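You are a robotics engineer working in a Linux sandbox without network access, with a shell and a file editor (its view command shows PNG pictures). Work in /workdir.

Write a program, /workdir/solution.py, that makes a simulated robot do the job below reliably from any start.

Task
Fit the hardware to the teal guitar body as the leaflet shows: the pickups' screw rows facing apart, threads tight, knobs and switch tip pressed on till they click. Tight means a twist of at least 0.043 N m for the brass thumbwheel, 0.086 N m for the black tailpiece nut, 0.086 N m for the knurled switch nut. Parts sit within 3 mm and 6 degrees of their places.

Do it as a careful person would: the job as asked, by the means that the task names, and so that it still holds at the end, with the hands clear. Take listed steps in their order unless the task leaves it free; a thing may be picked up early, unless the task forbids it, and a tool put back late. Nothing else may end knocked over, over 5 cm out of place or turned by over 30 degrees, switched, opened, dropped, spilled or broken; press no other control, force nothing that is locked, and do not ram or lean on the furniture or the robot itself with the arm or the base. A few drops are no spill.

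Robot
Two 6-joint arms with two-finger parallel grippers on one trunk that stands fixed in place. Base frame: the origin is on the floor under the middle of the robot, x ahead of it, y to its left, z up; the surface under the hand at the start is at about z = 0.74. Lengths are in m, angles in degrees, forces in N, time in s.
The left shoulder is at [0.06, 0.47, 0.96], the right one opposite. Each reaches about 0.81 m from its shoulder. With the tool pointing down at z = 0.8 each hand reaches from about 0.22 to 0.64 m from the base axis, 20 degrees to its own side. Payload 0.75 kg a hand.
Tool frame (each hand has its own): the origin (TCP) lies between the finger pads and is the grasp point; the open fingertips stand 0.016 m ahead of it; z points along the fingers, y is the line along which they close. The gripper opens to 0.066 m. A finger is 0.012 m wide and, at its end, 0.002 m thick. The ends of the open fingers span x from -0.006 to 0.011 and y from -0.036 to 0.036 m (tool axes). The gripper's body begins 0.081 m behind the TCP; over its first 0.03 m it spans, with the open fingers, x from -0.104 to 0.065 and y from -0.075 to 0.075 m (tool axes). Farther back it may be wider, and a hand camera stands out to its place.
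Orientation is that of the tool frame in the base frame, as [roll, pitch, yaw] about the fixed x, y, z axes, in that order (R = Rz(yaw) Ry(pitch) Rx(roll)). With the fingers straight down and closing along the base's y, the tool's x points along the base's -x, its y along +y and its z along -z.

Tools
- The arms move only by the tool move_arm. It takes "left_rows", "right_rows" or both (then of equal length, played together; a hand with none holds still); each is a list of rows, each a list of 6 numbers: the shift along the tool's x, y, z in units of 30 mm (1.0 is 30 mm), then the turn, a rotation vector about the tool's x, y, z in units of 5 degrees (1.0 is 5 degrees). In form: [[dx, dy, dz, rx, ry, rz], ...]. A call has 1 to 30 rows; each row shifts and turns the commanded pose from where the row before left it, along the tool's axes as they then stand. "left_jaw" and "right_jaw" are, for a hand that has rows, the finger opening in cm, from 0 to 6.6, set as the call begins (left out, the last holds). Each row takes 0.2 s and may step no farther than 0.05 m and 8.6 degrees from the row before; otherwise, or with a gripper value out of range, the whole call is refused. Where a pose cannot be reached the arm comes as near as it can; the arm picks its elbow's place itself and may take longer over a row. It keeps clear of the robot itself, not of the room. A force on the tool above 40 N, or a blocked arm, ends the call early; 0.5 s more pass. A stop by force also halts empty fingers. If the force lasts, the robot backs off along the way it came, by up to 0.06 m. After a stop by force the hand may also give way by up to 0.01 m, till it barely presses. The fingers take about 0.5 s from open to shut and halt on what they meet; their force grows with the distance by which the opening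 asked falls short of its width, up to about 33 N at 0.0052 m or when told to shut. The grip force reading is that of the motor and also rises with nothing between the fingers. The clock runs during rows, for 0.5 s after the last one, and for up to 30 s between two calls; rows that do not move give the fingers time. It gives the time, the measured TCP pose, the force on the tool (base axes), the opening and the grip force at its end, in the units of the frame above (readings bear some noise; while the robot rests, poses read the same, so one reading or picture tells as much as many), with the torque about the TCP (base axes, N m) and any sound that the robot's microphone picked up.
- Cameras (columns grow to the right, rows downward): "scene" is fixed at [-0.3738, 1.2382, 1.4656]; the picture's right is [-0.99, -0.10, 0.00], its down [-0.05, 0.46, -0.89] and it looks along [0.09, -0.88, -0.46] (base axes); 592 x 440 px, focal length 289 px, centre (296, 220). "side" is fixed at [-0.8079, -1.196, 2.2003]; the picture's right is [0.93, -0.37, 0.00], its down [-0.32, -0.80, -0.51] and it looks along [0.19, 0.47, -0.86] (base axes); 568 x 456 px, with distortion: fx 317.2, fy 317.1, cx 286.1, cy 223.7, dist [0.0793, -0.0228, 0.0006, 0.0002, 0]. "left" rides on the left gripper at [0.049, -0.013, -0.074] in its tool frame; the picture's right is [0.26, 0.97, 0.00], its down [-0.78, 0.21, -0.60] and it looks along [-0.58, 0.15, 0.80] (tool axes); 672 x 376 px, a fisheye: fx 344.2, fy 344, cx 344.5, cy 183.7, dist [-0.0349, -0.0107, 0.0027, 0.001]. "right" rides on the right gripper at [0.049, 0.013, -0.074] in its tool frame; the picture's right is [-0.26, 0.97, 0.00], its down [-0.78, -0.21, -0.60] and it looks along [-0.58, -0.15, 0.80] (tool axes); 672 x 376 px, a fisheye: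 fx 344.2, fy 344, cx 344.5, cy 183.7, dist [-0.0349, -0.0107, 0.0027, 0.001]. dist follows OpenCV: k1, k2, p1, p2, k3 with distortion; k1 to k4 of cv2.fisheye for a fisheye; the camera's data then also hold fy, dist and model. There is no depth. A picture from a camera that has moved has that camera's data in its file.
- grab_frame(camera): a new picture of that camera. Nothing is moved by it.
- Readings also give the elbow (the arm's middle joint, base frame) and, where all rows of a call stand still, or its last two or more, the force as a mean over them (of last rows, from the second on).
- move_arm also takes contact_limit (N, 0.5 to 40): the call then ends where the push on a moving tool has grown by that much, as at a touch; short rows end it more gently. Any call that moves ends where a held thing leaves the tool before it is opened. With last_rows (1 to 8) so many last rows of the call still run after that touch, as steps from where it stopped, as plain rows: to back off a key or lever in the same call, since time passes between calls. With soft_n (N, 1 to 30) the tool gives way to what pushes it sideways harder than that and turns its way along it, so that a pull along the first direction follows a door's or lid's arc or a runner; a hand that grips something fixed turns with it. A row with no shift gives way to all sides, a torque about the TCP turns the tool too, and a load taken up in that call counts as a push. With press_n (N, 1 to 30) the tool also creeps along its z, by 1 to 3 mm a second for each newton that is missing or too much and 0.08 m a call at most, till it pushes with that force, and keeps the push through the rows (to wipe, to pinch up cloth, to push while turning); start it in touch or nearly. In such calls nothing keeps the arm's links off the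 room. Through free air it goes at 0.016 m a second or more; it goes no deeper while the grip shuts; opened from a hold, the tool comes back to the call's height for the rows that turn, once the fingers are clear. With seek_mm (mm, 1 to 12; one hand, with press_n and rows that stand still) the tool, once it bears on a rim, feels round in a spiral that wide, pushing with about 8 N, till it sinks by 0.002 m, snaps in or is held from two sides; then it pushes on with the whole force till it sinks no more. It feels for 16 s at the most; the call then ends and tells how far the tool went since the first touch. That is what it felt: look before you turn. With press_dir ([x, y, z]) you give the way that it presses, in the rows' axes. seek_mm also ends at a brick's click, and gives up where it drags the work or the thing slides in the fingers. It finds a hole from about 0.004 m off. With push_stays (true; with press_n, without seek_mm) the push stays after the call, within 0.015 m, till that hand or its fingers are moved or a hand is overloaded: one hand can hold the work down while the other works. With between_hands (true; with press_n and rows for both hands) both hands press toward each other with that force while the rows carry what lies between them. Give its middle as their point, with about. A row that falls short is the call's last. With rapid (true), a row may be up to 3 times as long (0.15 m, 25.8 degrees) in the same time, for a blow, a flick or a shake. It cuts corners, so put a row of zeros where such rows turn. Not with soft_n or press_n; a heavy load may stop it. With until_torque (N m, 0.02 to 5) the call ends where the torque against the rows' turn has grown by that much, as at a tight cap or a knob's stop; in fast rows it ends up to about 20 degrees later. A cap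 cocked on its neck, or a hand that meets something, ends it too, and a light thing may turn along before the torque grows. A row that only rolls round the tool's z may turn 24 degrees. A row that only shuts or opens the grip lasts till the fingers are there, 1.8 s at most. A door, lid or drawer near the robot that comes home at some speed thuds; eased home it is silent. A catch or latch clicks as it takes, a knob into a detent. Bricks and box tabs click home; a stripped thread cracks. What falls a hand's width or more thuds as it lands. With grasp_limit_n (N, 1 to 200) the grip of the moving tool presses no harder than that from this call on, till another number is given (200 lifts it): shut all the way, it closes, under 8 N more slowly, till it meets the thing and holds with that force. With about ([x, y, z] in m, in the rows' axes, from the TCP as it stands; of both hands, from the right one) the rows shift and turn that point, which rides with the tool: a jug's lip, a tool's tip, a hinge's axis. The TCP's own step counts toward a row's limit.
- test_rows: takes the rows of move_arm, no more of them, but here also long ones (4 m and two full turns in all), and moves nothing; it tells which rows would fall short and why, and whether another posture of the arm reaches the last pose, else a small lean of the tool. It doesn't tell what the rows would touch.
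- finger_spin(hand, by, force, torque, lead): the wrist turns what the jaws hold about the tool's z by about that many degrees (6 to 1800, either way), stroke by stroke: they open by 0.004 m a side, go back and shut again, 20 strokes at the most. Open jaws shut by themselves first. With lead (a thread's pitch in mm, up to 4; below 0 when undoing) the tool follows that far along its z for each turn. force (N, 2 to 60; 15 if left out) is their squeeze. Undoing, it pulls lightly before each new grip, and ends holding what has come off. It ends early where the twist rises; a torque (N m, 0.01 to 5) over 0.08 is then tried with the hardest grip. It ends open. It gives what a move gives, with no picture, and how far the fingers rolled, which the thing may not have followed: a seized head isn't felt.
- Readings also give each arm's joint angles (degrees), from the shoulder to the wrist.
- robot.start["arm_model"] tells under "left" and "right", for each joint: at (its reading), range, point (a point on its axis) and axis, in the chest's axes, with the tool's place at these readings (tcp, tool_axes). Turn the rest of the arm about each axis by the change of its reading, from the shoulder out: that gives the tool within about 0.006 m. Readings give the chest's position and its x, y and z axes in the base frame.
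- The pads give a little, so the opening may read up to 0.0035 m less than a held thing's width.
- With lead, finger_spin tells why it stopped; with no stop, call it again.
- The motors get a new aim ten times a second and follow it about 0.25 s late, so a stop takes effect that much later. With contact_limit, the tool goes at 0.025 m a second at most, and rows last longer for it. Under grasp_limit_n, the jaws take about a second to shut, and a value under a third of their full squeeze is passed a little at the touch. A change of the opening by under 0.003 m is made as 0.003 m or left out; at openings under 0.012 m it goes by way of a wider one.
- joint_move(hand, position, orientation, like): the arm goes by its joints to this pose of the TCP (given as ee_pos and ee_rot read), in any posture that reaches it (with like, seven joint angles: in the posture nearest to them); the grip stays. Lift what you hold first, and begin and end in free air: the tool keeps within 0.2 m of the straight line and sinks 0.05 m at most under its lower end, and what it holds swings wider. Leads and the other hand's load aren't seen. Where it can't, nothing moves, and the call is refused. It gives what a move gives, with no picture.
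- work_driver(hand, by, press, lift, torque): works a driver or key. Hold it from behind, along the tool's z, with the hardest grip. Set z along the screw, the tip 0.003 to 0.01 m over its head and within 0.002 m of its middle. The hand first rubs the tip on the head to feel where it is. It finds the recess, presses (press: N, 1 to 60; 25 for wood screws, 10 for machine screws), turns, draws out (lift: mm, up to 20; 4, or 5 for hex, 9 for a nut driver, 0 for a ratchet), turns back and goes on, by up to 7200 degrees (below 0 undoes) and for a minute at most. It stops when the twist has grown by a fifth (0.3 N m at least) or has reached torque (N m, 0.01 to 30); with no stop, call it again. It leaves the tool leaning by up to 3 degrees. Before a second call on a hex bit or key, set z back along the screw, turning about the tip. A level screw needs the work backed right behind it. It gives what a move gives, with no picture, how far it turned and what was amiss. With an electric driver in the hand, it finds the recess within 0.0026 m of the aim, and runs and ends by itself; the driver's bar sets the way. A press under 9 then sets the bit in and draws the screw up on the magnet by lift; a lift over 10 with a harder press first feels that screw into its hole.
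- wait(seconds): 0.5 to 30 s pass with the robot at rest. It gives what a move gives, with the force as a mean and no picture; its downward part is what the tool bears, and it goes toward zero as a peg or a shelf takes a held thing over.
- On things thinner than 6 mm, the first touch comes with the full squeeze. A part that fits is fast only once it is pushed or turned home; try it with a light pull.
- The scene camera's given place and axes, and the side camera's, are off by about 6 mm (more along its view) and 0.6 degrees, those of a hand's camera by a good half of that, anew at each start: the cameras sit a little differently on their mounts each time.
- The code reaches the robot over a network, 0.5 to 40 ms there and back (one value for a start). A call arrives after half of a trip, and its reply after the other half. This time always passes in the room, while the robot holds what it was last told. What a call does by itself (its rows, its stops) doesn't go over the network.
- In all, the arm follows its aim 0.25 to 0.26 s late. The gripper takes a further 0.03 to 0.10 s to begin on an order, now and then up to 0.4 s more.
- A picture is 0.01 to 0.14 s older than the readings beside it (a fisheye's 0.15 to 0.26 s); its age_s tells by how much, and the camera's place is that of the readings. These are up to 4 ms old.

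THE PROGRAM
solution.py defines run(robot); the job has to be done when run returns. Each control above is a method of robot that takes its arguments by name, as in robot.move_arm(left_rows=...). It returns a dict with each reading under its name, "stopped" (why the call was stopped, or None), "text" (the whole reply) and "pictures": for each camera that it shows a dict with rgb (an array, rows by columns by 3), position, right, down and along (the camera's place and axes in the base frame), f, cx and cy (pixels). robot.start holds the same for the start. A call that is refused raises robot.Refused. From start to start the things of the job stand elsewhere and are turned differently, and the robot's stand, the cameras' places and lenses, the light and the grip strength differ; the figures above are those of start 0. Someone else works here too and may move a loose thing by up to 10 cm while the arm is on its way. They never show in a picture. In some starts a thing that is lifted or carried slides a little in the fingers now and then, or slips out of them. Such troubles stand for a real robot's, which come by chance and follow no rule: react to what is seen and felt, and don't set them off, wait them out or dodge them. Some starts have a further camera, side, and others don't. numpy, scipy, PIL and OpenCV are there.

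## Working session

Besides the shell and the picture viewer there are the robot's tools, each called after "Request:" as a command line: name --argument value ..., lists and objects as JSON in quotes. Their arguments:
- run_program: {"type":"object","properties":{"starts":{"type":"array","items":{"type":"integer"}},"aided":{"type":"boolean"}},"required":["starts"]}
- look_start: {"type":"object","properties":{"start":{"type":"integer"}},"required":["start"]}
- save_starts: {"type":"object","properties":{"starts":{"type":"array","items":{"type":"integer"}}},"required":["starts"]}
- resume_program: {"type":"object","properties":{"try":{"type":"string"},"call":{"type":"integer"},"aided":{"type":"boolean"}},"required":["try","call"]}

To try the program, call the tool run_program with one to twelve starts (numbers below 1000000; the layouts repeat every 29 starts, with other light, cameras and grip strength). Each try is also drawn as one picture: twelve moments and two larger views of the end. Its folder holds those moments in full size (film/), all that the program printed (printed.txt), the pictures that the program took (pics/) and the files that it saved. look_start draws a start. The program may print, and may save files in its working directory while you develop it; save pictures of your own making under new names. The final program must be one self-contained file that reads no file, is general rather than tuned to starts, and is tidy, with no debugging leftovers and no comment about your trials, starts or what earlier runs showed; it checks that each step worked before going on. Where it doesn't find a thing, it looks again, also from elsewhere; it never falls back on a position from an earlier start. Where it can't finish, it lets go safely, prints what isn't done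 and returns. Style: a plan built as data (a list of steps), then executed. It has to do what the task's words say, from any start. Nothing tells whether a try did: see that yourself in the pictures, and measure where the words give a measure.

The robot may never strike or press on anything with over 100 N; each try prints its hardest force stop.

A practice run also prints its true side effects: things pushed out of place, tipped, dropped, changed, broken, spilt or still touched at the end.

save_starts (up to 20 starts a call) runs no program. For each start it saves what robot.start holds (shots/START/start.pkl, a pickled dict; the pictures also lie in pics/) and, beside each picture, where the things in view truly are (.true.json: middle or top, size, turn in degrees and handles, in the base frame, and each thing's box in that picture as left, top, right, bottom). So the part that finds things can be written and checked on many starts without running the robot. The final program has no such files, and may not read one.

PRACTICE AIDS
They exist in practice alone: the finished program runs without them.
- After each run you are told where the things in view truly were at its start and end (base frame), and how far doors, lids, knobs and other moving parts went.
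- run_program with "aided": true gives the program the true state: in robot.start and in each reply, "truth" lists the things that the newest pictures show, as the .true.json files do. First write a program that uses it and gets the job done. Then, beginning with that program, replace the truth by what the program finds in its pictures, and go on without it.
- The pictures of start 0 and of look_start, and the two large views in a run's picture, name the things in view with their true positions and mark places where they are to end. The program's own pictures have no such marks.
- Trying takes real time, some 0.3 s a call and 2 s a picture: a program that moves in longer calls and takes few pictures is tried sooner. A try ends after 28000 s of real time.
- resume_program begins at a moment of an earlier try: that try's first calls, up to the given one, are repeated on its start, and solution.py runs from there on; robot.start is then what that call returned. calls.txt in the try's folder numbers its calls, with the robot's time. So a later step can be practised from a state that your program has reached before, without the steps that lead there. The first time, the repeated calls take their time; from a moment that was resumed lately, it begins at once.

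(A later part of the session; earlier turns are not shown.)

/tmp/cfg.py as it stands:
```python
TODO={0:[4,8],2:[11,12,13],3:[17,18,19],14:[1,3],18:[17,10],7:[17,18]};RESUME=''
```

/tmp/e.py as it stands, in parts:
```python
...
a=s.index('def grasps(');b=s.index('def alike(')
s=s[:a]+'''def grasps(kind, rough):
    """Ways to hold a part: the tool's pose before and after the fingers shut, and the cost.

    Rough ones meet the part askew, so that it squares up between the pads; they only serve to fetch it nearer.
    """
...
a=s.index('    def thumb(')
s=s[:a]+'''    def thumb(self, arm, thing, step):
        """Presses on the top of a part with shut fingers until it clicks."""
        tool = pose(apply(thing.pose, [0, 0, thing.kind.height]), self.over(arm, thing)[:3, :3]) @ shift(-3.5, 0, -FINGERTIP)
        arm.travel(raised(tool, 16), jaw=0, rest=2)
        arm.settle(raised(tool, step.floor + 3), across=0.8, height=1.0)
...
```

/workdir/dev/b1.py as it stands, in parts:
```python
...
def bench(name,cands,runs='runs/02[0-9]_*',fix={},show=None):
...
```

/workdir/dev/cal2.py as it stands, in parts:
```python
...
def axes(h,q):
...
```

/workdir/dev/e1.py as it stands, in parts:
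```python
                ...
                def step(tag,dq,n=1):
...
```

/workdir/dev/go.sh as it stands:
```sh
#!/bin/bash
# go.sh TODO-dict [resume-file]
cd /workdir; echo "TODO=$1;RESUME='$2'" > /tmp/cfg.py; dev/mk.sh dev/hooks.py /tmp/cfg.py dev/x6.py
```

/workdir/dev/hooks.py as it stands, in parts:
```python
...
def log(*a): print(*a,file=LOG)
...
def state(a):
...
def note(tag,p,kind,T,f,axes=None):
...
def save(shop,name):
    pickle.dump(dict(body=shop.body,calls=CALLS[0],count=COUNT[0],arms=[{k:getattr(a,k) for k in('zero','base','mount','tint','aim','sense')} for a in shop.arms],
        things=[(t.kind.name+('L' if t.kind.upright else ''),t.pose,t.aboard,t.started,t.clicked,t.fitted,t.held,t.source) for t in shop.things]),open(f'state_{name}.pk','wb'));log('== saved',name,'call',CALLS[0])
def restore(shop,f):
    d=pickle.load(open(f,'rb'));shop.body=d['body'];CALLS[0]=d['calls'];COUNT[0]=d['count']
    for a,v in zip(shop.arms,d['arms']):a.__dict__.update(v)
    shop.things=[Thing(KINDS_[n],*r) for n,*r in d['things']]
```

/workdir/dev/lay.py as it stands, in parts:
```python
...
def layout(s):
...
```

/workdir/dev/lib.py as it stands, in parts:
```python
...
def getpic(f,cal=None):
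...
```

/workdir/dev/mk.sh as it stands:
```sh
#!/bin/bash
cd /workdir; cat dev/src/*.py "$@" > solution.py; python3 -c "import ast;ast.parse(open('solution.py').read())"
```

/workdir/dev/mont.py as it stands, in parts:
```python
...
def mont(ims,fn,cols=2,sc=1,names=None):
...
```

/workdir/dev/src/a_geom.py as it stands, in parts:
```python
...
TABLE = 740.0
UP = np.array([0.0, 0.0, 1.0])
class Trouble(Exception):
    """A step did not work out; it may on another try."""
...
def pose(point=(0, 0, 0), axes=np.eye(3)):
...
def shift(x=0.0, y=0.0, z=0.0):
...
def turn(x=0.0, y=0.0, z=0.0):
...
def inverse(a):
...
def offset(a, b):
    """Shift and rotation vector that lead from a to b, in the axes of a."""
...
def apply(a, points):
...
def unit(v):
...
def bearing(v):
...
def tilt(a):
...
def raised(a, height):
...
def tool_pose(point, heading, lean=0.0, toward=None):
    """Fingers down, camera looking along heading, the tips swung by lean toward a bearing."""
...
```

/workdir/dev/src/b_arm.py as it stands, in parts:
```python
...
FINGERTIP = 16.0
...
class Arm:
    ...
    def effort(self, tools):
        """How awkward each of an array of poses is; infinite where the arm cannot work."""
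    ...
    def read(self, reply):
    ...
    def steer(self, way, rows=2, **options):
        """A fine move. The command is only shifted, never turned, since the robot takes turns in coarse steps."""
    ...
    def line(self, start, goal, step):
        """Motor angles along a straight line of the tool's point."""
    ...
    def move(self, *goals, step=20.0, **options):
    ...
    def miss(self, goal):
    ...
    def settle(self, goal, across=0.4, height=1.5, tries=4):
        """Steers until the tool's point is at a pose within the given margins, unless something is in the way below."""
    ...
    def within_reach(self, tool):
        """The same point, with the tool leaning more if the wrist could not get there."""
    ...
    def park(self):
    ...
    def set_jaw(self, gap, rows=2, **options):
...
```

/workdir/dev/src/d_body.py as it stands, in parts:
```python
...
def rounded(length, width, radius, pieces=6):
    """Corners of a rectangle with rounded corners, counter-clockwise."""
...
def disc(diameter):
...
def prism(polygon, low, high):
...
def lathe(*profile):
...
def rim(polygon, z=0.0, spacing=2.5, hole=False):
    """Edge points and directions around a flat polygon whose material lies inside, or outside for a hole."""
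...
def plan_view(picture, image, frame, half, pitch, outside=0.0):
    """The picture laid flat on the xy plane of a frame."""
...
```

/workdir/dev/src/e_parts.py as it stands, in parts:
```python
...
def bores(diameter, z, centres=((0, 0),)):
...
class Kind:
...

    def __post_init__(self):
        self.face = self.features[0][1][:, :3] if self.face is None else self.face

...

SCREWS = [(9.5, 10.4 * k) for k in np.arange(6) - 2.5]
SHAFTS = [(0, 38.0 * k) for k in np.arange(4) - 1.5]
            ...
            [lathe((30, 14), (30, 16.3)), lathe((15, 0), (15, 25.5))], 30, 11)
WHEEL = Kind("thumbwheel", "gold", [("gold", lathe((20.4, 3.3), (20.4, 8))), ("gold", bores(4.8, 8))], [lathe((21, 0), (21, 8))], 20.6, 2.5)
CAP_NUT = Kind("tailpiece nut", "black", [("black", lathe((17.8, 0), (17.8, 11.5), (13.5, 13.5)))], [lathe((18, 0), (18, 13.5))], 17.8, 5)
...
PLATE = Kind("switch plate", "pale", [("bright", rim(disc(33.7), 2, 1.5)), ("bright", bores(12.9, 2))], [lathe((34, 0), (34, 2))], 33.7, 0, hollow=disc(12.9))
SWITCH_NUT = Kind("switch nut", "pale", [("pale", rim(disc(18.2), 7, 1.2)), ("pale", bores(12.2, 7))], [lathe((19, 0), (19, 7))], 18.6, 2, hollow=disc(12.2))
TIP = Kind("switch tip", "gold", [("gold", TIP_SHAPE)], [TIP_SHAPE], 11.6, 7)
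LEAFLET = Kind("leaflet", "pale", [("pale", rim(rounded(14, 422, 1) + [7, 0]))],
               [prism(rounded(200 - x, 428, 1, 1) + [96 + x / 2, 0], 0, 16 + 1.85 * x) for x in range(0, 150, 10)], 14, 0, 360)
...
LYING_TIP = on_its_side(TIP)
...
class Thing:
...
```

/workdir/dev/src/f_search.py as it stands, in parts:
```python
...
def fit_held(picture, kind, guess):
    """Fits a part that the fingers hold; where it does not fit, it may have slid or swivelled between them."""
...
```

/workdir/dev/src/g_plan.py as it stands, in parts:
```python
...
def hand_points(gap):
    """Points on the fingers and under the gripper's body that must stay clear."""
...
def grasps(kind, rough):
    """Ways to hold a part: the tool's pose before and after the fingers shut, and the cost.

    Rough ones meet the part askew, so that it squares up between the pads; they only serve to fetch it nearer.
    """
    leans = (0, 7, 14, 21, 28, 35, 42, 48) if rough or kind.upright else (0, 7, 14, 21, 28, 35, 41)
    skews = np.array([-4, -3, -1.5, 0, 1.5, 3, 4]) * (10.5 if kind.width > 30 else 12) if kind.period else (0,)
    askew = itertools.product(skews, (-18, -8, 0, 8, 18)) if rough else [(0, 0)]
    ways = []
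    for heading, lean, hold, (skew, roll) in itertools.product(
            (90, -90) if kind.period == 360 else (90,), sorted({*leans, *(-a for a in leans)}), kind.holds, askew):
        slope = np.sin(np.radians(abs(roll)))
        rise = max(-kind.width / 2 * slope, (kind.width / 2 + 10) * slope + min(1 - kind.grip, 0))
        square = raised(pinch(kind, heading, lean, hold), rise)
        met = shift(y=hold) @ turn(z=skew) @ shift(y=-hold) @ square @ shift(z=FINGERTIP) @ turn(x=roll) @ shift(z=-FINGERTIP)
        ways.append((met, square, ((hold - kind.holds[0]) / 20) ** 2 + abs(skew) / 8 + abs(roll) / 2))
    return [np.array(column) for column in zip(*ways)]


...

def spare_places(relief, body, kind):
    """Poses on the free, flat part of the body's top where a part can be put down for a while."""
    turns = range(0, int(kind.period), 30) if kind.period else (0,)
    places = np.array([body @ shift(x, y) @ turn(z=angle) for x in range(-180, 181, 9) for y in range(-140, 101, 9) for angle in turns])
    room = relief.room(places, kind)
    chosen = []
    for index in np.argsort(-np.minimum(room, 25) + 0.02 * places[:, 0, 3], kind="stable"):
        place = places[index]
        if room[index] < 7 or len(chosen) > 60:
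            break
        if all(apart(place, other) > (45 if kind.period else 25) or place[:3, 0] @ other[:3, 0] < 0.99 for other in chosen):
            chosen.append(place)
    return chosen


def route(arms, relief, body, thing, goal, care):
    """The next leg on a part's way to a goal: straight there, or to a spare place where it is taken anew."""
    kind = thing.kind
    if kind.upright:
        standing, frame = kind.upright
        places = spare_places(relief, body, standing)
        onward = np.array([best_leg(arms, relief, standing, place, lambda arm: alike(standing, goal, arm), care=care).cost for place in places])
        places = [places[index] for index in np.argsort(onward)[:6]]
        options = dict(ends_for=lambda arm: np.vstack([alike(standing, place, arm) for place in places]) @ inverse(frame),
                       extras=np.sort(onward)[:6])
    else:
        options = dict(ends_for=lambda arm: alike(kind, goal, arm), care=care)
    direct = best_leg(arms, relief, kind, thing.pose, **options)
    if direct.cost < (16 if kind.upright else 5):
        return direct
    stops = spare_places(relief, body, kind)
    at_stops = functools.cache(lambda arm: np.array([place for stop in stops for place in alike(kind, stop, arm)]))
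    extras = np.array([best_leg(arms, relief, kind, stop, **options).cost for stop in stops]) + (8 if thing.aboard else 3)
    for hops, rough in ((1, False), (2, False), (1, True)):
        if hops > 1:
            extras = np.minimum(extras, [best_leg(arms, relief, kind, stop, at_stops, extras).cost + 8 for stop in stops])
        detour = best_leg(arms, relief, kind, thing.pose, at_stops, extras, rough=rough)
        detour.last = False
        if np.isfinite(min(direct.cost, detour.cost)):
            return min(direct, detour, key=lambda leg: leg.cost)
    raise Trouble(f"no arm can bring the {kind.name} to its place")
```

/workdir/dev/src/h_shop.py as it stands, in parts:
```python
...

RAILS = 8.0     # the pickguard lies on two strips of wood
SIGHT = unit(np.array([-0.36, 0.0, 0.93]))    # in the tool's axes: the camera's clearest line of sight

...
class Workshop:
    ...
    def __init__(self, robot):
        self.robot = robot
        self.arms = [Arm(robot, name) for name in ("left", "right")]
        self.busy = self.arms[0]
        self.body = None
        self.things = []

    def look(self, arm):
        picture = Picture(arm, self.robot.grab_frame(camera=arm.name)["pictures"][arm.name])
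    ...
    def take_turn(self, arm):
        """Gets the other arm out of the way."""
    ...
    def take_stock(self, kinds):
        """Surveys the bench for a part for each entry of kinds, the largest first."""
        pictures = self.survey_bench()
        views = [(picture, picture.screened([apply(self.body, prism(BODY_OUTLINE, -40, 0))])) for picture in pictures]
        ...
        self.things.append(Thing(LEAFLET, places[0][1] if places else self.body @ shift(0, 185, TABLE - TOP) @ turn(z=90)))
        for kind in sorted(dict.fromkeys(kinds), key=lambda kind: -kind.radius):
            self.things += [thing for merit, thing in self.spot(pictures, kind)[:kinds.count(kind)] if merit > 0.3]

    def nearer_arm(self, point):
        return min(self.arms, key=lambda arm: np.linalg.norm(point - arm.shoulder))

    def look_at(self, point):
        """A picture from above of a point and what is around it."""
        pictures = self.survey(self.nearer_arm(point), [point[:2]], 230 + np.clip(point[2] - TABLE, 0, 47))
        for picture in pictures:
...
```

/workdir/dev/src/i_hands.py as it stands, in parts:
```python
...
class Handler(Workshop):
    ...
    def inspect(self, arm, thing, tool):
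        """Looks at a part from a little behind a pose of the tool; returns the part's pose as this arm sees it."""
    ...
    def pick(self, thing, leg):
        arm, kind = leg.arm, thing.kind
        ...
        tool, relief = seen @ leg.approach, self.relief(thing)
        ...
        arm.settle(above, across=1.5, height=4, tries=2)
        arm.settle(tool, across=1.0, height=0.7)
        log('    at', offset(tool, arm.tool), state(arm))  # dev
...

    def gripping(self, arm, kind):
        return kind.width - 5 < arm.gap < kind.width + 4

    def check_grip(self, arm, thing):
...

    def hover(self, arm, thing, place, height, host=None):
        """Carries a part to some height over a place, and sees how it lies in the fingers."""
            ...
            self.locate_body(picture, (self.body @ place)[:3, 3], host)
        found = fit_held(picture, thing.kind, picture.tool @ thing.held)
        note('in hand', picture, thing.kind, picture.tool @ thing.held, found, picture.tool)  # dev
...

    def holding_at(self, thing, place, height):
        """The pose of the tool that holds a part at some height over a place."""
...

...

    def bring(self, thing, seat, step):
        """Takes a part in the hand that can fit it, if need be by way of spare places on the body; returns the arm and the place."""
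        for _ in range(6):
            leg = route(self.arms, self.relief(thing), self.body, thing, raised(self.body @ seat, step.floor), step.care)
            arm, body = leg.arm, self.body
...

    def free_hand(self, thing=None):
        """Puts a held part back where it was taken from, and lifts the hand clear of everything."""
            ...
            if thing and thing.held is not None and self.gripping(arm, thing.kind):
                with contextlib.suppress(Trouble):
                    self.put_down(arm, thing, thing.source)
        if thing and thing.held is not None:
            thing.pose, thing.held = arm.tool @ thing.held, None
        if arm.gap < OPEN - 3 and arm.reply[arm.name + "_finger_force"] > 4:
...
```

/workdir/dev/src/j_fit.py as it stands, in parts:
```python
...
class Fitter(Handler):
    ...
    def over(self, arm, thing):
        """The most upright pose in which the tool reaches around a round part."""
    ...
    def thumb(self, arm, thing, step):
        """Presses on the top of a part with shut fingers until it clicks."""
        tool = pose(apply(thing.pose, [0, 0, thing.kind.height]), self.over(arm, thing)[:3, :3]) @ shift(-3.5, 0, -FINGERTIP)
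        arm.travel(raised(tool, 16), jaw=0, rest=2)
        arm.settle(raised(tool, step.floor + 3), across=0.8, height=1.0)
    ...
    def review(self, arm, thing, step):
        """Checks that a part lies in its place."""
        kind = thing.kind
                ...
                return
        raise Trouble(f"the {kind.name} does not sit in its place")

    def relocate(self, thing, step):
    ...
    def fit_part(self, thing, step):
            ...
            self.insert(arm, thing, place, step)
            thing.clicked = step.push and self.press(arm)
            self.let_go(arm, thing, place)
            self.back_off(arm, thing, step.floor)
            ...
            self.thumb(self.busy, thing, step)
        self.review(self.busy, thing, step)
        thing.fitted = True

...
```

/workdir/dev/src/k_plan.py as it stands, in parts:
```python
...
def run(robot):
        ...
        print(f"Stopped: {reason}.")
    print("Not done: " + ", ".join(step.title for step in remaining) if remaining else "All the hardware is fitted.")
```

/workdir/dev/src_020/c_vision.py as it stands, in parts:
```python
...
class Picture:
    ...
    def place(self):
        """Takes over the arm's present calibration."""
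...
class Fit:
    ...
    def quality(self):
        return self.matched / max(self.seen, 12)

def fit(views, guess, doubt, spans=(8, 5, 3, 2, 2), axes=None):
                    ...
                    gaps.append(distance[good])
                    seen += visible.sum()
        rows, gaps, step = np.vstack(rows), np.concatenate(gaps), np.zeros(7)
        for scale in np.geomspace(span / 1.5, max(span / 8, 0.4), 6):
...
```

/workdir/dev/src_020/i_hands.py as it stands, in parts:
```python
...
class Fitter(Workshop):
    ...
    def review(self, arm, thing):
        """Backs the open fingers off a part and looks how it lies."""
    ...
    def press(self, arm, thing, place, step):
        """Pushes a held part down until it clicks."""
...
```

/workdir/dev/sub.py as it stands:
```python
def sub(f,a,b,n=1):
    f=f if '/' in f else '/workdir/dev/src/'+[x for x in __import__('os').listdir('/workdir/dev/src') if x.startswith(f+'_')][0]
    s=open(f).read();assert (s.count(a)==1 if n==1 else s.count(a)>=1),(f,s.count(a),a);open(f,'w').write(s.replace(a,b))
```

```bash
cd /workdir; cat > /tmp/m.py <<'E'
from lib import *
from lay import layout
ims=[];names=[]
for s in (18,3,0,2,14,7):
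    g=[t for t in layout(s) if t['name'].endswith('guard')][0]
    ps=[getpic(f'runs/023_start{s}/{n:03d}r.pkl') for n in range(19,29) if glob.glob(f'runs/023_start{s}/{n:03d}r.pkl')]
    F=shift(g['centre'][0]*1000,g['centre'][1]*1000,748)@turn(z=g['yaw'])
    tot=0;W=1e-9
    for p in ps:
        flat,d=plan_view(p,np.dstack([p.d['pic']['rgb'].astype(np.float32),1-p.hidden.astype(np.float32)]),F,(180,90),0.6)
        w=(flat[...,3]>.99)*((p.camera[2,3]-748)/d)**12*(200/d)**6
        tot=tot+w[...,None]*flat[...,:3];W=W+w
    im=(tot/W[...,None]).clip(0,255).astype(np.uint8)
    for x in range(-150,151,50):cv2.line(im,(int((x+180)/.6),0),(int((x+180)/.6),8),(255,0,0))
    for y in range(-75,76,25):cv2.line(im,(0,int((y+90)/.6)),(8,int((y+90)/.6)),(255,0,0))
    ims.append(im);names.append(str(s))
mont(ims,'pics/a.png',2,1,names)
E
PYTHONPATH=dev python3 /tmp/m.py
```

```text
Traceback (most recent call last):
  File "/tmp/m.py", line 1, in <module>
    from lib import *
  File "/workdir/dev/lib.py", line 3, in <module>
    from mont import mont
  File "/workdir/dev/mont.py", line 1, in <module>
    import sys,pickle,cv2,numpy as np,glob
ModuleNotFoundError: No module named 'cv2'
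```

View /workdir/pics/a.png

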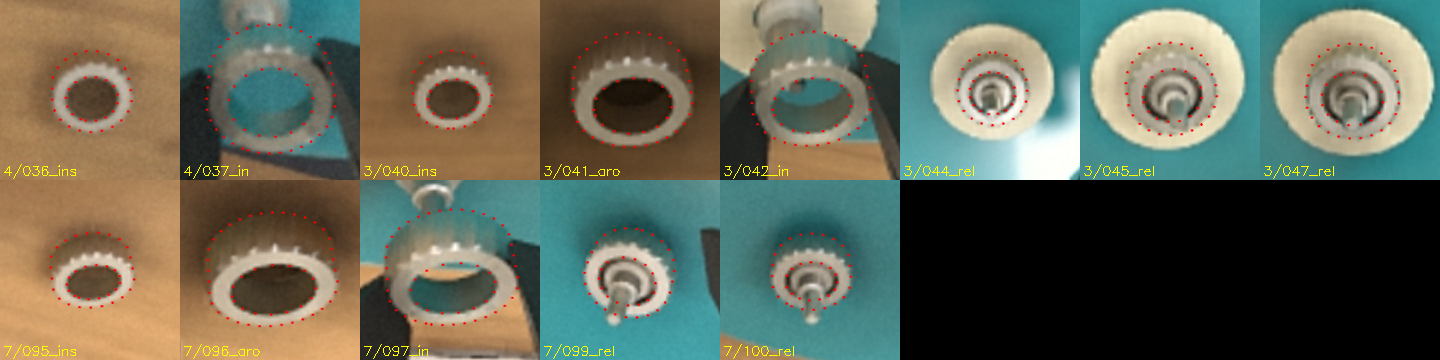

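```bash
cd /workdir; echo $PYTHONPATH; PYTHONPATH=dev:$PYTHONPATH python3 /tmp/m.py
```

```text
(no output)
```

View /workdir/pics/a.png

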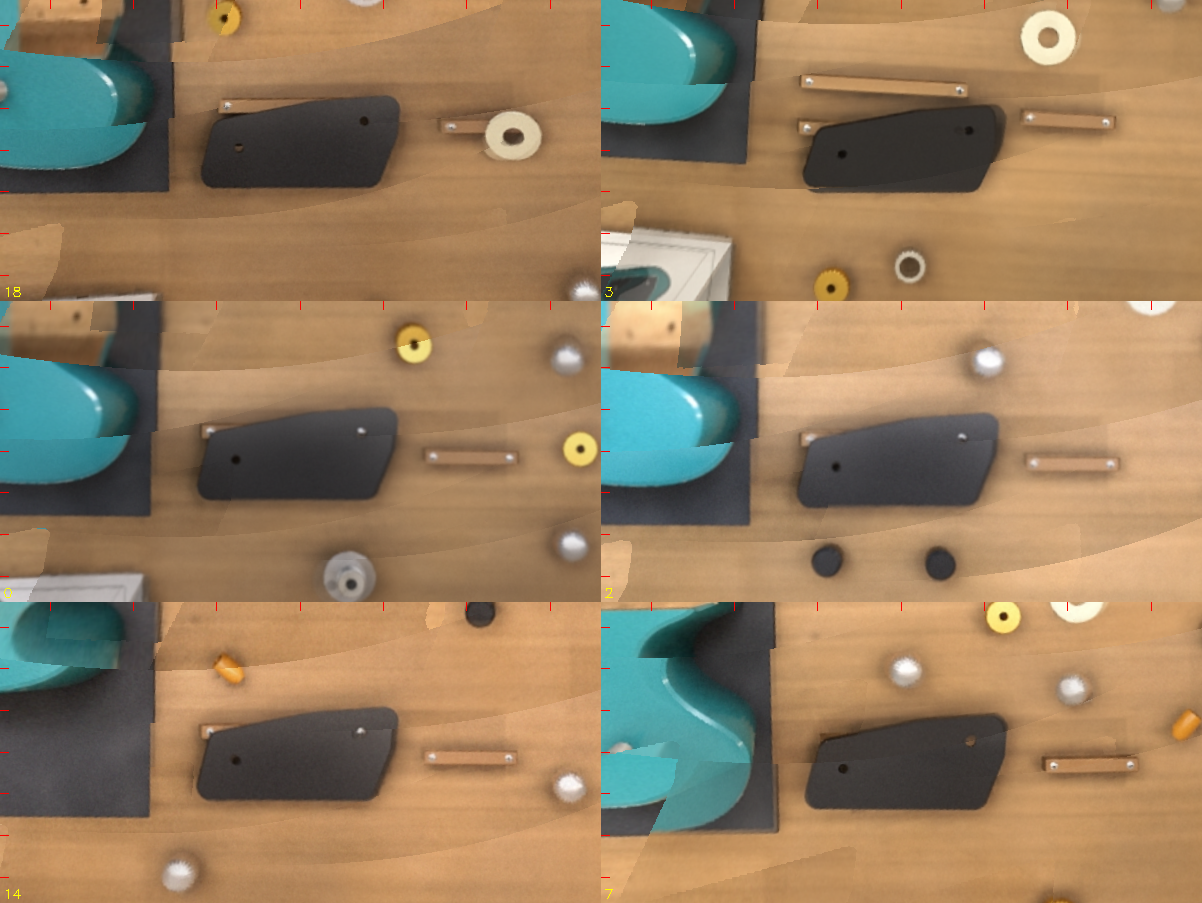

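```bash
cd /workdir; cat dev/b1.py; cat dev/p1.py dev/p3.py
```

```text
from lib import *
import dataclasses
KINDS_={k.name+('L' if k.upright else ''):k for k in globals().copy().values() if isinstance(k,Kind)}
LOOKS['grey']=lambda rgb:ramp((rgb.min(2)+4)/(rgb.max(2)+4),.74,.9)*ramp(rgb.max(2),50,95)
LOOKS['yellow']=lambda rgb:np.log(np.maximum(rgb[...,1]-rgb[...,2],0)+15)/1.0
def bench(name,cands,runs='runs/02[0-9]_*',fix={},show=None):
    ims=[];names=[]
    for g in sorted(glob.glob(runs+'/*.fit')):
        n,T,base=load(g)
        if n!=name:continue
        p=getpic(glob.glob(g[:-8]+'[lr].pkl')[0]);p.arm.base=base;p.place();o=''
        for key,dz in fix.items():
            if key in g:T=T@shift(*dz)
        for i,c in enumerate(cands):
            k=dataclasses.replace(KINDS_[n],features=c);f=fit([(p,p.hidden,k.edges)],T,(2,2,2,.5,.5,.1),(12,8,5,3,2))
            o+=' | %s %.2f'%(np.round(f.pose[:3,3]-T[:3,3],1),f.quality)
            if i==show:ims.append(crop(p,apply(T,[0,0,k.height/2]),45,2,np.vstack([e for l,e in k.edges(f.pose,p)])[::2]));names.append(g[14:-4])
        print(g[5:-4].replace('_start','s'),o.replace('  ',' '))
    if ims:mont(ims,'pics/a.png',8,1,names)
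if __name__=='__main__':
  if sys.argv[1]=='nut':
    r=rim(disc(18.2),7,1.2);b=bores(12.2,7)
    bench('switch nut',[[('pale',r),('pale',b)],[('grey',r),('grey',b)],[('any',lathe((18.6,0),(18.6,7))),('any',b)]],fix={'start3/044':(1.6,.3,-5.9),'start3/045':(.8,.4,-6.8),'start3/047':(1.5,-1,-4.7)},show=2)
  if sys.argv[1]=='wheel':
    r=rim(disc(20.2),8,1.2);b=bores(4.8,8)
    bench('thumbwheel',[WHEEL.features,[('yellow',r),('yellow',b)],[('any',r),('gold',b)]],show=1)
from lib import *
from lay import layout
import time
st=load('runs/010_start0/001l_cal.pkl')['read'];A=[Arm(Fake(st),h) for h in('left','right')]
K={'pickup':PICKUP,'ring':RING,'bridge':BRIDGE,'tailpiece':TAILPIECE,'panel':PANEL,'jack':JACK,'thumbwheel':WHEEL,'nut':CAP_NUT,'knob':KNOB,'pickguard':GUARD,'plate':PLATE,'tip':LYING_TIP}
def world(s):
    L=layout(s);b=[t for t in L if 'body' in t['name']][0];B=shift(b['centre'][0]*1000,b['centre'][1]*1000,TOP)@turn(z=b['yaw']);T=[]
    for t in L:
        k=SWITCH_NUT if 'switch nut' in t['name'] else K.get(t['name'].split()[-1])
        if k:T.append(Thing(k,shift(t['centre'][0]*1000,t['centre'][1]*1000,748 if k is GUARD else 740)@turn(z=t['yaw']-(90 if k in(PANEL,GUARD) else 0))))
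    return B,T
PS=PLAN[11].seat
SEATS=[(LYING_TIP if x.kind is TIP else x.kind,PS@x.seat if x.host else x.seat,x.floor,x) for x in PLAN]
if __name__=='__main__':
  rng=np.random.default_rng(0)
  for s in map(int,sys.argv[1:]):
    B,T=world(s);F=Fitter(Fake(st));F.body=B;F.things=T;o=[];t0=time.time()
    for k,seat,lg,step in SEATS:
        c=[t for t in T if t.kind is k and not t.fitted]
        if not c:
            while True:
                p=shift(rng.uniform(280,740),rng.uniform(-500,B[1,3]-260),740)@turn(z=rng.uniform(0,360))
                if all(apart(p,t.pose)>t.kind.radius+30 for t in T) and np.hypot(p[0,3]-60,p[1,3]+470)<720:break
            c=[Thing(k,p)];T+=c
        t=c[0];w=k.name[:2]+k.name[-2:]+':'
        try:
          for i in range(5):
            R=Relief(B,[x for x in T if x is not t]);leg=route(A,R,B,t,raised(B@seat,lg),step.care);G=leg.start@leg.approach
            c=efforts(leg.arm,R,leg.ends@leg.grasp,k.width+5,(leg.last and not t.kind.upright)*step.care)+leg.extras;e=leg.ends[c.argmin()];E=e@leg.grasp
            w+='%s%s%.0f>%.0f '%(leg.arm.name[0].upper(),'*'*(not np.allclose(leg.grasp,leg.approach)),180-tilt(G),(180-tilt(E))*np.sign(-E[2,0]))
            t.pose=e;t.aboard=True
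            if leg.last and t.kind.upright:t.pose=e@t.kind.upright[1];t.kind=t.kind.upright[0]
            elif leg.last:break
        except Trouble as e:w+='FAIL '
        t.pose=B@seat;t.fitted=True
        if step.torque:
            try:c_,a_,b_=F.strokes(leg.arm,t);w+='[%d L%.0f]'%(abs(a_-b_),180-tilt(c_))
            except Trouble:w+='[NONE]'
        o.append(w)
    print(s,'%.0fs'%(time.time()-t0),*o,flush=True)
from p1 import *
rng=np.random.default_rng(1)
for s in map(int,sys.argv[1:]):
  B,T0=world(s);T=[Thing(k,B@seat,True) for k,seat,lg,step in SEATS[:-1]];k,seat,lg,step=SEATS[-1];R=Relief(B,T)
  print(s,'stops',len(spare_places(R,B,TIP)),len(spare_places(R,B,LYING_TIP)))
  for n in range(8):
    while 1:
      p=shift(rng.uniform(280,740),rng.uniform(-500,B[1,3]-260),740)@turn(z=rng.uniform(0,360))
      if np.hypot(p[0,3]-60,p[1,3]+470)<720:break
    t=Thing(k,p);w='%s %d: '%(p[:2,3].round(),bearing(p[:2,0]))
    try:
      for i in range(6):
        leg=route(A,R,B,t,raised(B@seat,lg),step.care);G=leg.start@leg.approach;e=leg.ends[leg.end];E=e@leg.grasp
        w+='%s%s%.0f>%.0f(%.0f) '%(leg.arm.name[0].upper(),'*'*(not np.allclose(leg.grasp,leg.approach)),180-tilt(G),(180-tilt(E))*np.sign(-E[2,0]),leg.cost);t.pose=e;t.aboard=True
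        if leg.last and t.kind.upright:t.pose=e@t.kind.upright[1];t.kind=t.kind.upright[0]
        elif leg.last:break
    except Trouble:w+='FAIL'
    print('  ',w,flush=True)
```

```bash
cd /workdir/; cat > /tmp/b.py <<'E'
from b1 import *
b=bores(4.8,8);S=lathe((20.4,3.3),(20.4,8))
bench('thumbwheel',[WHEEL.features,[('any',rim(disc(20.8),8,1.2)),('gold',b)],[('any',S),('gold',b)],[('gold',S),('any',rim(disc(20.6),8,1.5)),('gold',b)]],show=2)
E
PYTHONPATH=dev:$PYTHONPATH python3 /tmp/b.py
```

```text
020s0/036_ins  | [ 0.6 0. -1.2] 0.90 | [ 1.2 0. -2.6] 0.98 | [ 1.7 0.1 -2.9] 0.75 | [ 0.8 0. -1.8] 0.95
020s0/037_in   | [-0.1 -0.  0.1] 0.89 | [-0.7 -0.8 1.3] 0.71 | [-0.1 -0.1 0.3] 0.95 | [-0.1 -0.1 0.2] 0.80
020s0/038_ins  | [ 0.2 -1.5 -2.1] 0.70 | [ 0.1 -0.9 -1.7] 1.00 | [ 0.3 -1.9 -2.4] 0.67 | [ 0.1 -0.8 -1.4] 0.84
020s0/039_in   | [-0.3 0.2 0.5] 0.88 | [-0.2 0.2 0.2] 0.83 | [-1.  0.7 1.4] 0.99 | [-0.7 0.5 1. ] 0.86
020s0/042_ins  | [-0.1 0.  0.1] 0.92 | [ 0.4 0. -0.8] 0.98 | [ 0.9 -0.1 -1.3] 0.72 | [-0.  0. -0.1] 0.93
020s0/043_in   | [ 0.2 0.2 -0.3] 0.76 | [-0.6 -0.8 0.8] 0.79 | [-0.4 -0.4 0.7] 0.93 | [-0.2 -0.2 0.3] 0.81
020s0/044_ins  | [ 0.8 -0.9 -2.3] 0.78 | [ 0.1 -0.1 -1.1] 1.00 | [ 0.8 -0.9 -2.2] 0.77 | [-0.  0. -0.5] 0.82
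020s0/045_in   | [-0.7 0.5 1.3] 0.84 | [-1.5 1.2 2.2] 0.69 | [-1.  0.7 1.8] 0.90 | [-0.5 0.4 1. ] 0.79
023s0/036_ins  | [ 0.5 0. -1. ] 0.97 | [ 1.4 0.1 -3. ] 0.98 | [ 1.2 0.1 -2.2] 0.72 | [ 0.8 0. -1.7] 0.98
023s0/037_aro  | [ 0.1 0. -0.2] 0.93 | [ 0.7 -0.1 -1.4] 0.88 | [ 0.4 -0. -0.7] 0.85 | [ 0.3 -0. -0.5] 0.90
023s0/038_in   | [-0. -0.  0.1] 0.87 | [-1.1 -1.  1.7] 0.65 | [-0.1 -0.1 0.2] 0.92 | [-0.1 -0.1 0.1] 0.77
023s0/039_ins  | [ 1. -1.2 -2.4] 0.67 | [ 0.1 -0.1 -1.2] 1.00 | [ 0.9 -1.1 -2.2] 0.68 | [ 0. -0. -0.8] 0.83
023s0/040_aro  | [ 1. -1.1 -1.9] 0.54 | [-1.4 1.6 1.7] 1.00 | [ 1. -1. -1.9] 0.45 | [-1.7 1.8 2.4] 0.76
023s0/041_in   | [-0.2 0.2 0.3] 0.93 | [-1.5 1.  1.7] 0.74 | [-0.5 0.4 0.7] 0.90 | [-0.2 0.1 0.3] 0.91
023s0/042_rel  | [-0.1 0.4 -0.9] 0.79 | [ 0.5 -1.2 0.9] 0.88 | [-0.1 0.4 -0.9] 0.79 | [ 0.4 -1.1 1.1] 0.74
```

View /workdir/pics/a.png

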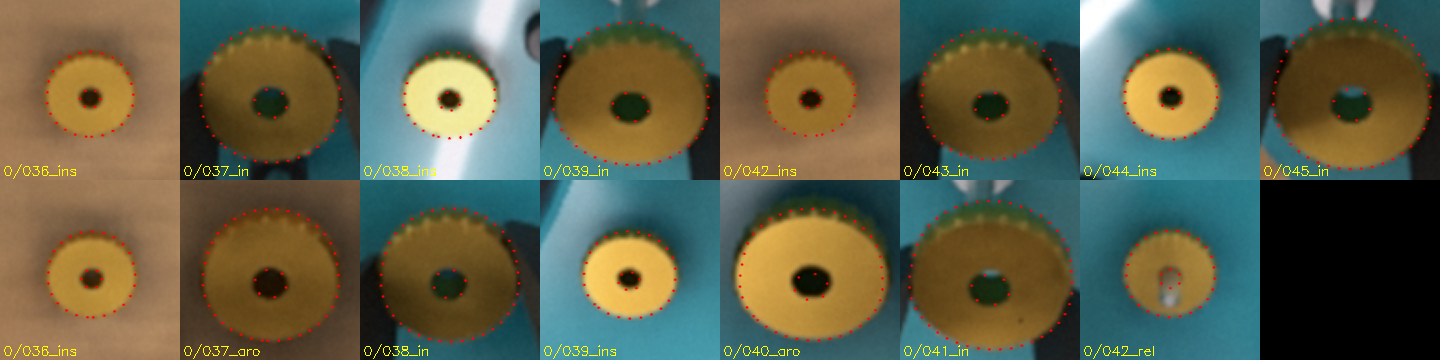

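```bash
cd /workdir; cp -r dev/src dev/src_023; cat > /tmp/s.py <<'E'
from sub import sub
# looks
sub('e','''WHEEL = Kind("thumbwheel", "gold", [("gold", lathe((20.4, 3.3), (20.4, 8))), ("gold", bores(4.8, 8))], [lathe((21, 0), (21, 8))], 20.6, 2.5)''',
'''WHEEL = Kind("thumbwheel", "gold", [("gold", lathe((20.4, 3.3), (20.4, 8))), ("any", rim(disc(20.6), 8, 1.5)), ("gold", bores(4.8, 8))],
             [lathe((21, 0), (21, 8))], 20.6, 2.5)''')
sub('e','''[("pale", rim(disc(18.2), 7, 1.2)), ("pale", bores(12.2, 7))], [lathe((19, 0), (19, 7))], 18.6, 2, hollow=disc(12.2))''',
'''[("any", lathe((18.6, 0), (18.6, 7))), ("any", bores(12.2, 7))], [lathe((19, 0), (19, 7))], 18.6, 2,
                  face=lathe((18.2, 7)), hollow=disc(12.2))''')
sub('e','''    def __post_init__(self):''','''    plain: float = 1.0      # the share of its edges that show at best

    def __post_init__(self):'''.replace('    plain: float = 1.0      # the share of its edges that show at best\n\n',''))
sub('c','seen += visible.sum()\n','seen += visible.sum() * (0.75 if look == "any" else 1)\n')
sub('c','return self.matched / max(self.seen, 12)','return min(self.matched / max(self.seen, 12), 1)')
sub('h','key=lambda kind: -kind.radius):','key=lambda kind: (-round(kind.radius, 1), kind.hollow is None)):')
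sub('e','''LEAFLET = Kind(''','''RAIL = Kind("rail", "bare", [], [prism(rounded(10, 90, 1), 0, RAILS)], 10, 0, 180, face=prism(rounded(10, 90, 1), 0, RAILS))
LEAFLET = Kind(''')
sub('h','RAILS = 8.0     # the pickguard lies on two strips of wood\n','')
sub('e','SCREWS = [','RAILS = 8.0     # the height of the strips of wood that the thin parts lie on\nSCREWS = [')
# grasps
sub('g','else (0, 7, 14, 21, 28, 35, 41)','else (0, 6, 12, 18, 23, 28, 34, 41)')
sub('g','''abs(skew) / 8 + abs(roll) / 2))''','''abs(skew) / 8 + abs(roll) / 2 + (kind.grip == 0) * (lean / 15) ** 2))''')
sub('g','''def spare_places(relief, body, kind):
    """Poses on the free, flat part of the body's top where a part can be put down for a while."""''','''def spare_places(relief, body, kind, vacant):
    """Poses where a part can be put down for a while: on the free, flat part of the body's top, or on vacant spots of the table."""''')
sub('g','''            chosen.append(place)
    return chosen
''','''            chosen.append(place)
    return chosen + [shift(*point) @ turn(z=angle) for point in vacant for angle in turns]
''')
sub('g','def route(arms, relief, body, thing, goal, care):','def route(arms, relief, body, thing, goal, care, vacant):')
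sub('g','spare_places(relief, body, standing)','spare_places(relief, body, standing, vacant)')
sub('g','stops = spare_places(relief, body, kind)','stops = spare_places(relief, body, kind, vacant)')
sub('h','''        self.things = []
''','''        self.things = []
        self.spots = []     # where on the table parts lay at first
''')
sub('h','''[:kinds.count(kind)] if merit > 0.3]
''','''[:kinds.count(kind)] if merit > 0.3]
        self.spots = [thing.pose[:3, 3] * [1, 1, 0] + TABLE * UP for thing in self.things[1:] if thing.kind.height > 4]

    def vacant(self, thing):
        """The spots on the table that are now free for a small part."""
        others = np.vstack([solid for other in self.things if other is not thing for solid in other.solids])
        return [spot for spot in self.spots if thing.kind.radius < 20 and np.hypot(*(others - spot)[:, :2].T).min() > 40]
''')
sub('i','step.floor), step.care)','step.floor), step.care,\n                        self.vacant(thing))')
# pick
s=open('/workdir/dev/src/i_hands.py').read()
a=s.index("        arm.settle(tool, across=1.0, height=0.7)");b=s.index("    def gripping")
s=s[:a]+'''        thing.source = inverse(self.body) @ seen
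        for attempt in range(3):
            arm.settle(tool, across=1.0, height=0.7, tries=6)
            log('    at', offset(tool, arm.tool), state(arm))  # dev
            if arm.miss(tool)[2] < -2.5:
                raise Trouble(f"the fingers did not get around the {kind.name}")
            if kind.grip == 0:
                arm.steer(arm.miss(tool) - 1.2 * UP)
            thing.held = inverse(leg.grasp)
            thing.held[[0, 2], 3] += (inverse(arm.tool) @ tool)[[0, 2], 3]
            arm.set_jaw(0, 5)
            log('    shut', offset(tool, arm.tool), state(arm))  # dev
            self.check_grip(arm, thing)
            if kind.period or attempt == 2 or not self.see_held(self.look(arm), thing):
                return
            slid = (thing.held[0, 3] - inverse(leg.grasp)[0, 3]) / np.hypot(*tool[:2, 0])
            if abs(slid) < 2.5:
                return
            tool = pose(np.r_[arm.tool[:2, 3] + slid * unit(tool[:2, 0]), tool[2, 3]], tool[:3, :3])
            arm.set_jaw(kind.width + 8, 3)

    def see_held(self, picture, thing):
        """Finds how a part lies in the fingers; tells whether it was seen there."""
        found = fit_held(picture, thing.kind, picture.tool @ thing.held)
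        note('in hand', picture, thing.kind, picture.tool @ thing.held, found, picture.tool)  # dev
        if found.quality > 0.4:
            thing.held = inverse(picture.tool) @ found.pose
        return found.quality > 0.4

'''+s[b:]
a=s.index("        found = fit_held(picture, thing.kind, picture.tool @ thing.held)",s.index("def hover"));b=s.index("    def holding_at")
s=s[:a]+"        return self.see_held(picture, thing)\n\n"+s[b:]
s=s.replace('''    def bring(self, thing, seat, step):
        """Takes a part in the hand that can fit it, if need be by way of spare places on the body; returns the arm and the place."""
''','''    def slide_down(self, thing):
        """Pushes the switch plate down from the rail that it leans on."""
        arm = self.nearer_arm(thing.pose[:3, 3])
        self.take_turn(arm)
        point = thing.pose[:3, 3]
        seen = self.inspect(arm, thing, arm.within_reach(tool_pose(point + 15 * UP, bearing(point - arm.shoulder))))
        if tilt(seen) < 8:
            return
        reach = max(RAILS / np.tan(np.radians(tilt(seen))) - thing.kind.radius * seen[2, 2], 0)
        rail = shift(*seen[:2, 3], TABLE) @ turn(z=bearing(seen[:2, 2])) @ shift(-reach - 4)
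        self.things.append(Thing(RAIL, rail))
        options = np.array([arm.within_reach(rail @ tool_pose((0, 0, 25), heading)) for heading in (0, 180)])
        tool = options[arm.effort(options).argmin()]
        low = apply(tool, hand_points(12))
        tool = shift(*apply(rail, [0, 0, RAILS + 1.3]) - np.r_[apply(tool, [3.5, 0, FINGERTIP])[:2], low[:, 2].min()]) @ tool
        start, end = (shift(*way * rail[:3, 0]) @ tool for way in (reach - 27, 12))
        arm.move(arm.within_reach(raised(start, 16)), jaw=12, step=12)
        arm.settle(start, across=1.5, height=0.6, tries=5)
        for share in np.linspace(0, 1, 6)[1:]:
            arm.settle(pose(start[:3, 3] + share * (end[:3, 3] - start[:3, 3]), tool[:3, :3]), across=2.5, height=1.0, tries=2)
            log('    slide', offset(end, arm.tool), state(arm))  # dev
        arm.move(arm.within_reach(raised(arm.tool, 15)), step=6)
        thing.pose = rail @ shift(thing.kind.radius + 7)
        self.inspect(arm, thing, tool)
        thing.pose = raised(thing.pose, TABLE - np.vstack(thing.solids)[:, 2].min())

    def bring(self, thing, seat, step):
        """Takes a part in the hand that can fit it, if need be by way of spare places; returns the arm and the place."""
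        if thing.kind is PLATE and tilt(thing.pose) > 10 and not thing.aboard:
            self.slide_down(thing)
''')
open('/workdir/dev/src/i_hands.py','w').write(s)
# press
sub('j','''            thing.clicked = step.push and self.press(arm)
''','')
sub('j','''        tool = pose(apply(thing.pose, [0, 0, thing.kind.height]), self.over(arm, thing)[:3, :3]) @ shift(-3.5, 0, -FINGERTIP)
''','''        axes = self.over(arm, thing)[:3, :3]
        lowest = 3.5 - 3.5 * np.clip(axes[2, 0] / 0.15, -1, 1)
        tool = pose(apply(thing.pose, [0, 0, thing.kind.height]), axes) @ shift(-lowest, 0, -FINGERTIP)
''')
sub('j','''                return
        raise Trouble(f"the {kind.name} does not sit in its place")''','''                return
        if found.quality > 0.6 or not (step.torque or thing.clicked):
            raise Trouble(f"the {kind.name} does not sit in its place")''')
sub('j','''        """Checks that a part lies in its place."""''','''        """Checks that a part lies in its place; where the pictures are not clear, a felt twist or a click is proof enough."""''')
sub('j','''        self.review(self.busy, thing, step)
        thing.fitted''','''        if step.torque or not thing.started:
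            self.review(self.busy, thing, step)
        thing.fitted''')
sub('k','''    print("Not done''','''    with contextlib.suppress(Trouble):
        fitter.free_hand()
        fitter.busy.park()
    print("Not done''')
sub('/workdir/dev/hooks.py','dict(body=shop.body,','dict(spots=shop.spots,body=shop.body,')
sub('/workdir/dev/hooks.py',"shop.body=d['body'];","shop.body=d['body'];shop.spots=d.get('spots',[]);")
sub('/workdir/dev/p1.py',"step.care);G=","step.care,F.vacant(t));G=")
sub('/workdir/dev/p1.py',"F.things=T;","F.things=T;F.spots=[np.r_[t.pose[:2,3],740] for t in T if t.kind.height>4];")
sub('/workdir/dev/p3.py',"step.care);G=","step.care,V);G=")
sub('/workdir/dev/p3.py',"  print(s,'stops',len(spare_places(R,B,TIP)),len(spare_places(R,B,LYING_TIP)))","  V=[np.r_[t.pose[:2,3],740] for t in T0 if t.kind.height>4];print(s)")
E
PYTHONPATH=dev:$PYTHONPATH python3 /tmp/s.py; cd dev; (time python3 p3.py 7 11 26) 2>&1 | tail -34
```

```text
Traceback (most recent call last):
  File "/workdir/dev/p3.py", line 1, in <module>
    from p1 import *
  File "/workdir/dev/p1.py", line 4, in <module>
    st=load('runs/010_start0/001l_cal.pkl')['read'];A=[Arm(Fake(st),h) for h in('left','right')]
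       ~~~~^^^^^^^^^^^^^^^^^^^^^^^^^^^^^^^^
  File "/workdir/dev/lib.py", line 7, in load
    def load(f): return pickle.load(open(f,'rb'))
                                    ~~~~^^^^^^^^
FileNotFoundError: [Errno 2] No such file or directory: 'runs/010_start0/001l_cal.pkl'

real	0m1.027s
user	0m0.975s
sys	0m0.124s
```

```bash
cd /workdir; (time python3 dev/p3.py 7 11 > /tmp/o1 2>&1 ) 2>/tmp/t1 & python3 dev/p3.py 26 0 >/tmp/o2 2>&1; wait; cat /tmp/o1 /tmp/o2 /tmp/t1
```

```text
7
   [ 515. -199.] 51: R0>0(22) R42>-48(19) R28>-28(9) 
   [ 716. -401.] 152: R*28>-28(30) R42>-48(19) R28>-28(9) 
   [ 661. -370.] -162: R*14>-14(27) R42>-48(19) R28>-28(9) 
   [ 293. -261.] -166: R42>-48(19) R28>-28(9) 
   [ 432. -250.] 109: R0>0(22) R42>-48(19) R28>-28(9) 
   [ 489. -458.] 145: R42>-48(19) R28>-28(9) 
   [ 374. -417.] -89: R0>0(22) R42>-48(19) R28>-28(9) 
   [ 409. -346.] -6: R42>-48(19) R28>-28(9) 
11
   [ 722. -270.] -165: R*36>-35(40) R42>-48(19) R28>-28(9) 
   [ 407. -449.] -10: R42>-48(19) R28>-28(9) 
   [ 517. -463.] -135: R42>-48(19) R28>-28(9) 
   [ 637. -306.] -29: R42>-48(19) R28>-28(9) 
   [ 298. -332.] 165: R42>-48(19) R28>-28(9) 
   [ 309. -297.] -53: R0>0(22) R42>-48(19) R28>-28(9) 
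   [ 553. -418.] -57: R0>0(22) R42>-48(19) R28>-28(9) 
   [ 514. -338.] -88: R0>0(22) R42>-48(19) R28>-28(9) 
26
   [ 515. -151.] 51: R0>0(22) R42>-48(18) R23>-23(8) 
   [ 716. -386.] 152: R*28>-28(29) R42>-48(18) R23>-23(8) 
   [ 661. -350.] -162: R*11>7(26) R42>-48(18) R23>-23(8) 
   [ 293. -223.] -166: R42>-48(18) R23>-23(8) 
   [ 432. -211.] 109: R0>0(21) R42>-48(18) R23>-23(8) 
   [ 489. -451.] 145: R42>-48(18) R23>-23(8) 
   [ 374. -404.] -89: R0>0(21) R42>-48(18) R23>-23(8) 
   [ 409. -322.] -6: R42>-48(18) R23>-23(8) 
0
   [ 722. -306.] -165: R*36>35(32) R42>-48(12) R12>12(1) 
   [ 407. -457.] -10: R42>-48(12) R12>12(1) 
   [ 517. -469.] -135: R42>-48(12) R12>12(1) 
   [ 637. -336.] -29: R42>-48(12) R12>12(1) 
   [ 298. -359.] 165: R42>-48(12) R12>12(1) 
   [ 309. -329.] -53: R0>0(15) R42>-48(12) R12>12(1) 
   [ 553. -431.] -57: R0>0(15) R42>-48(12) R12>12(1) 
   [ 514. -364.] -88: R0>0(15) R42>-48(12) R12>12(1) 

real	2m49.593s
user	2m28.294s
sys	0m17.103s
```

```bash
cd /workdir; df -h . | tail -1; du -sh runs; du -sh runs/023_start0 runs/023_start0/pics; ls runs/023_start0/pics | head -5; free -g | head -2; dev/go.sh "{}"
```

```text
/dev/vda        252G  3.6G   78G   5% /
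1.8G	runs
57M	runs/023_start0
000_left.json
000_left.png
000_right.json
000_right.png
000_scene.json
               total        used        free      shared  buff/cache   available
Mem:               3           0           3           0           0           3
```

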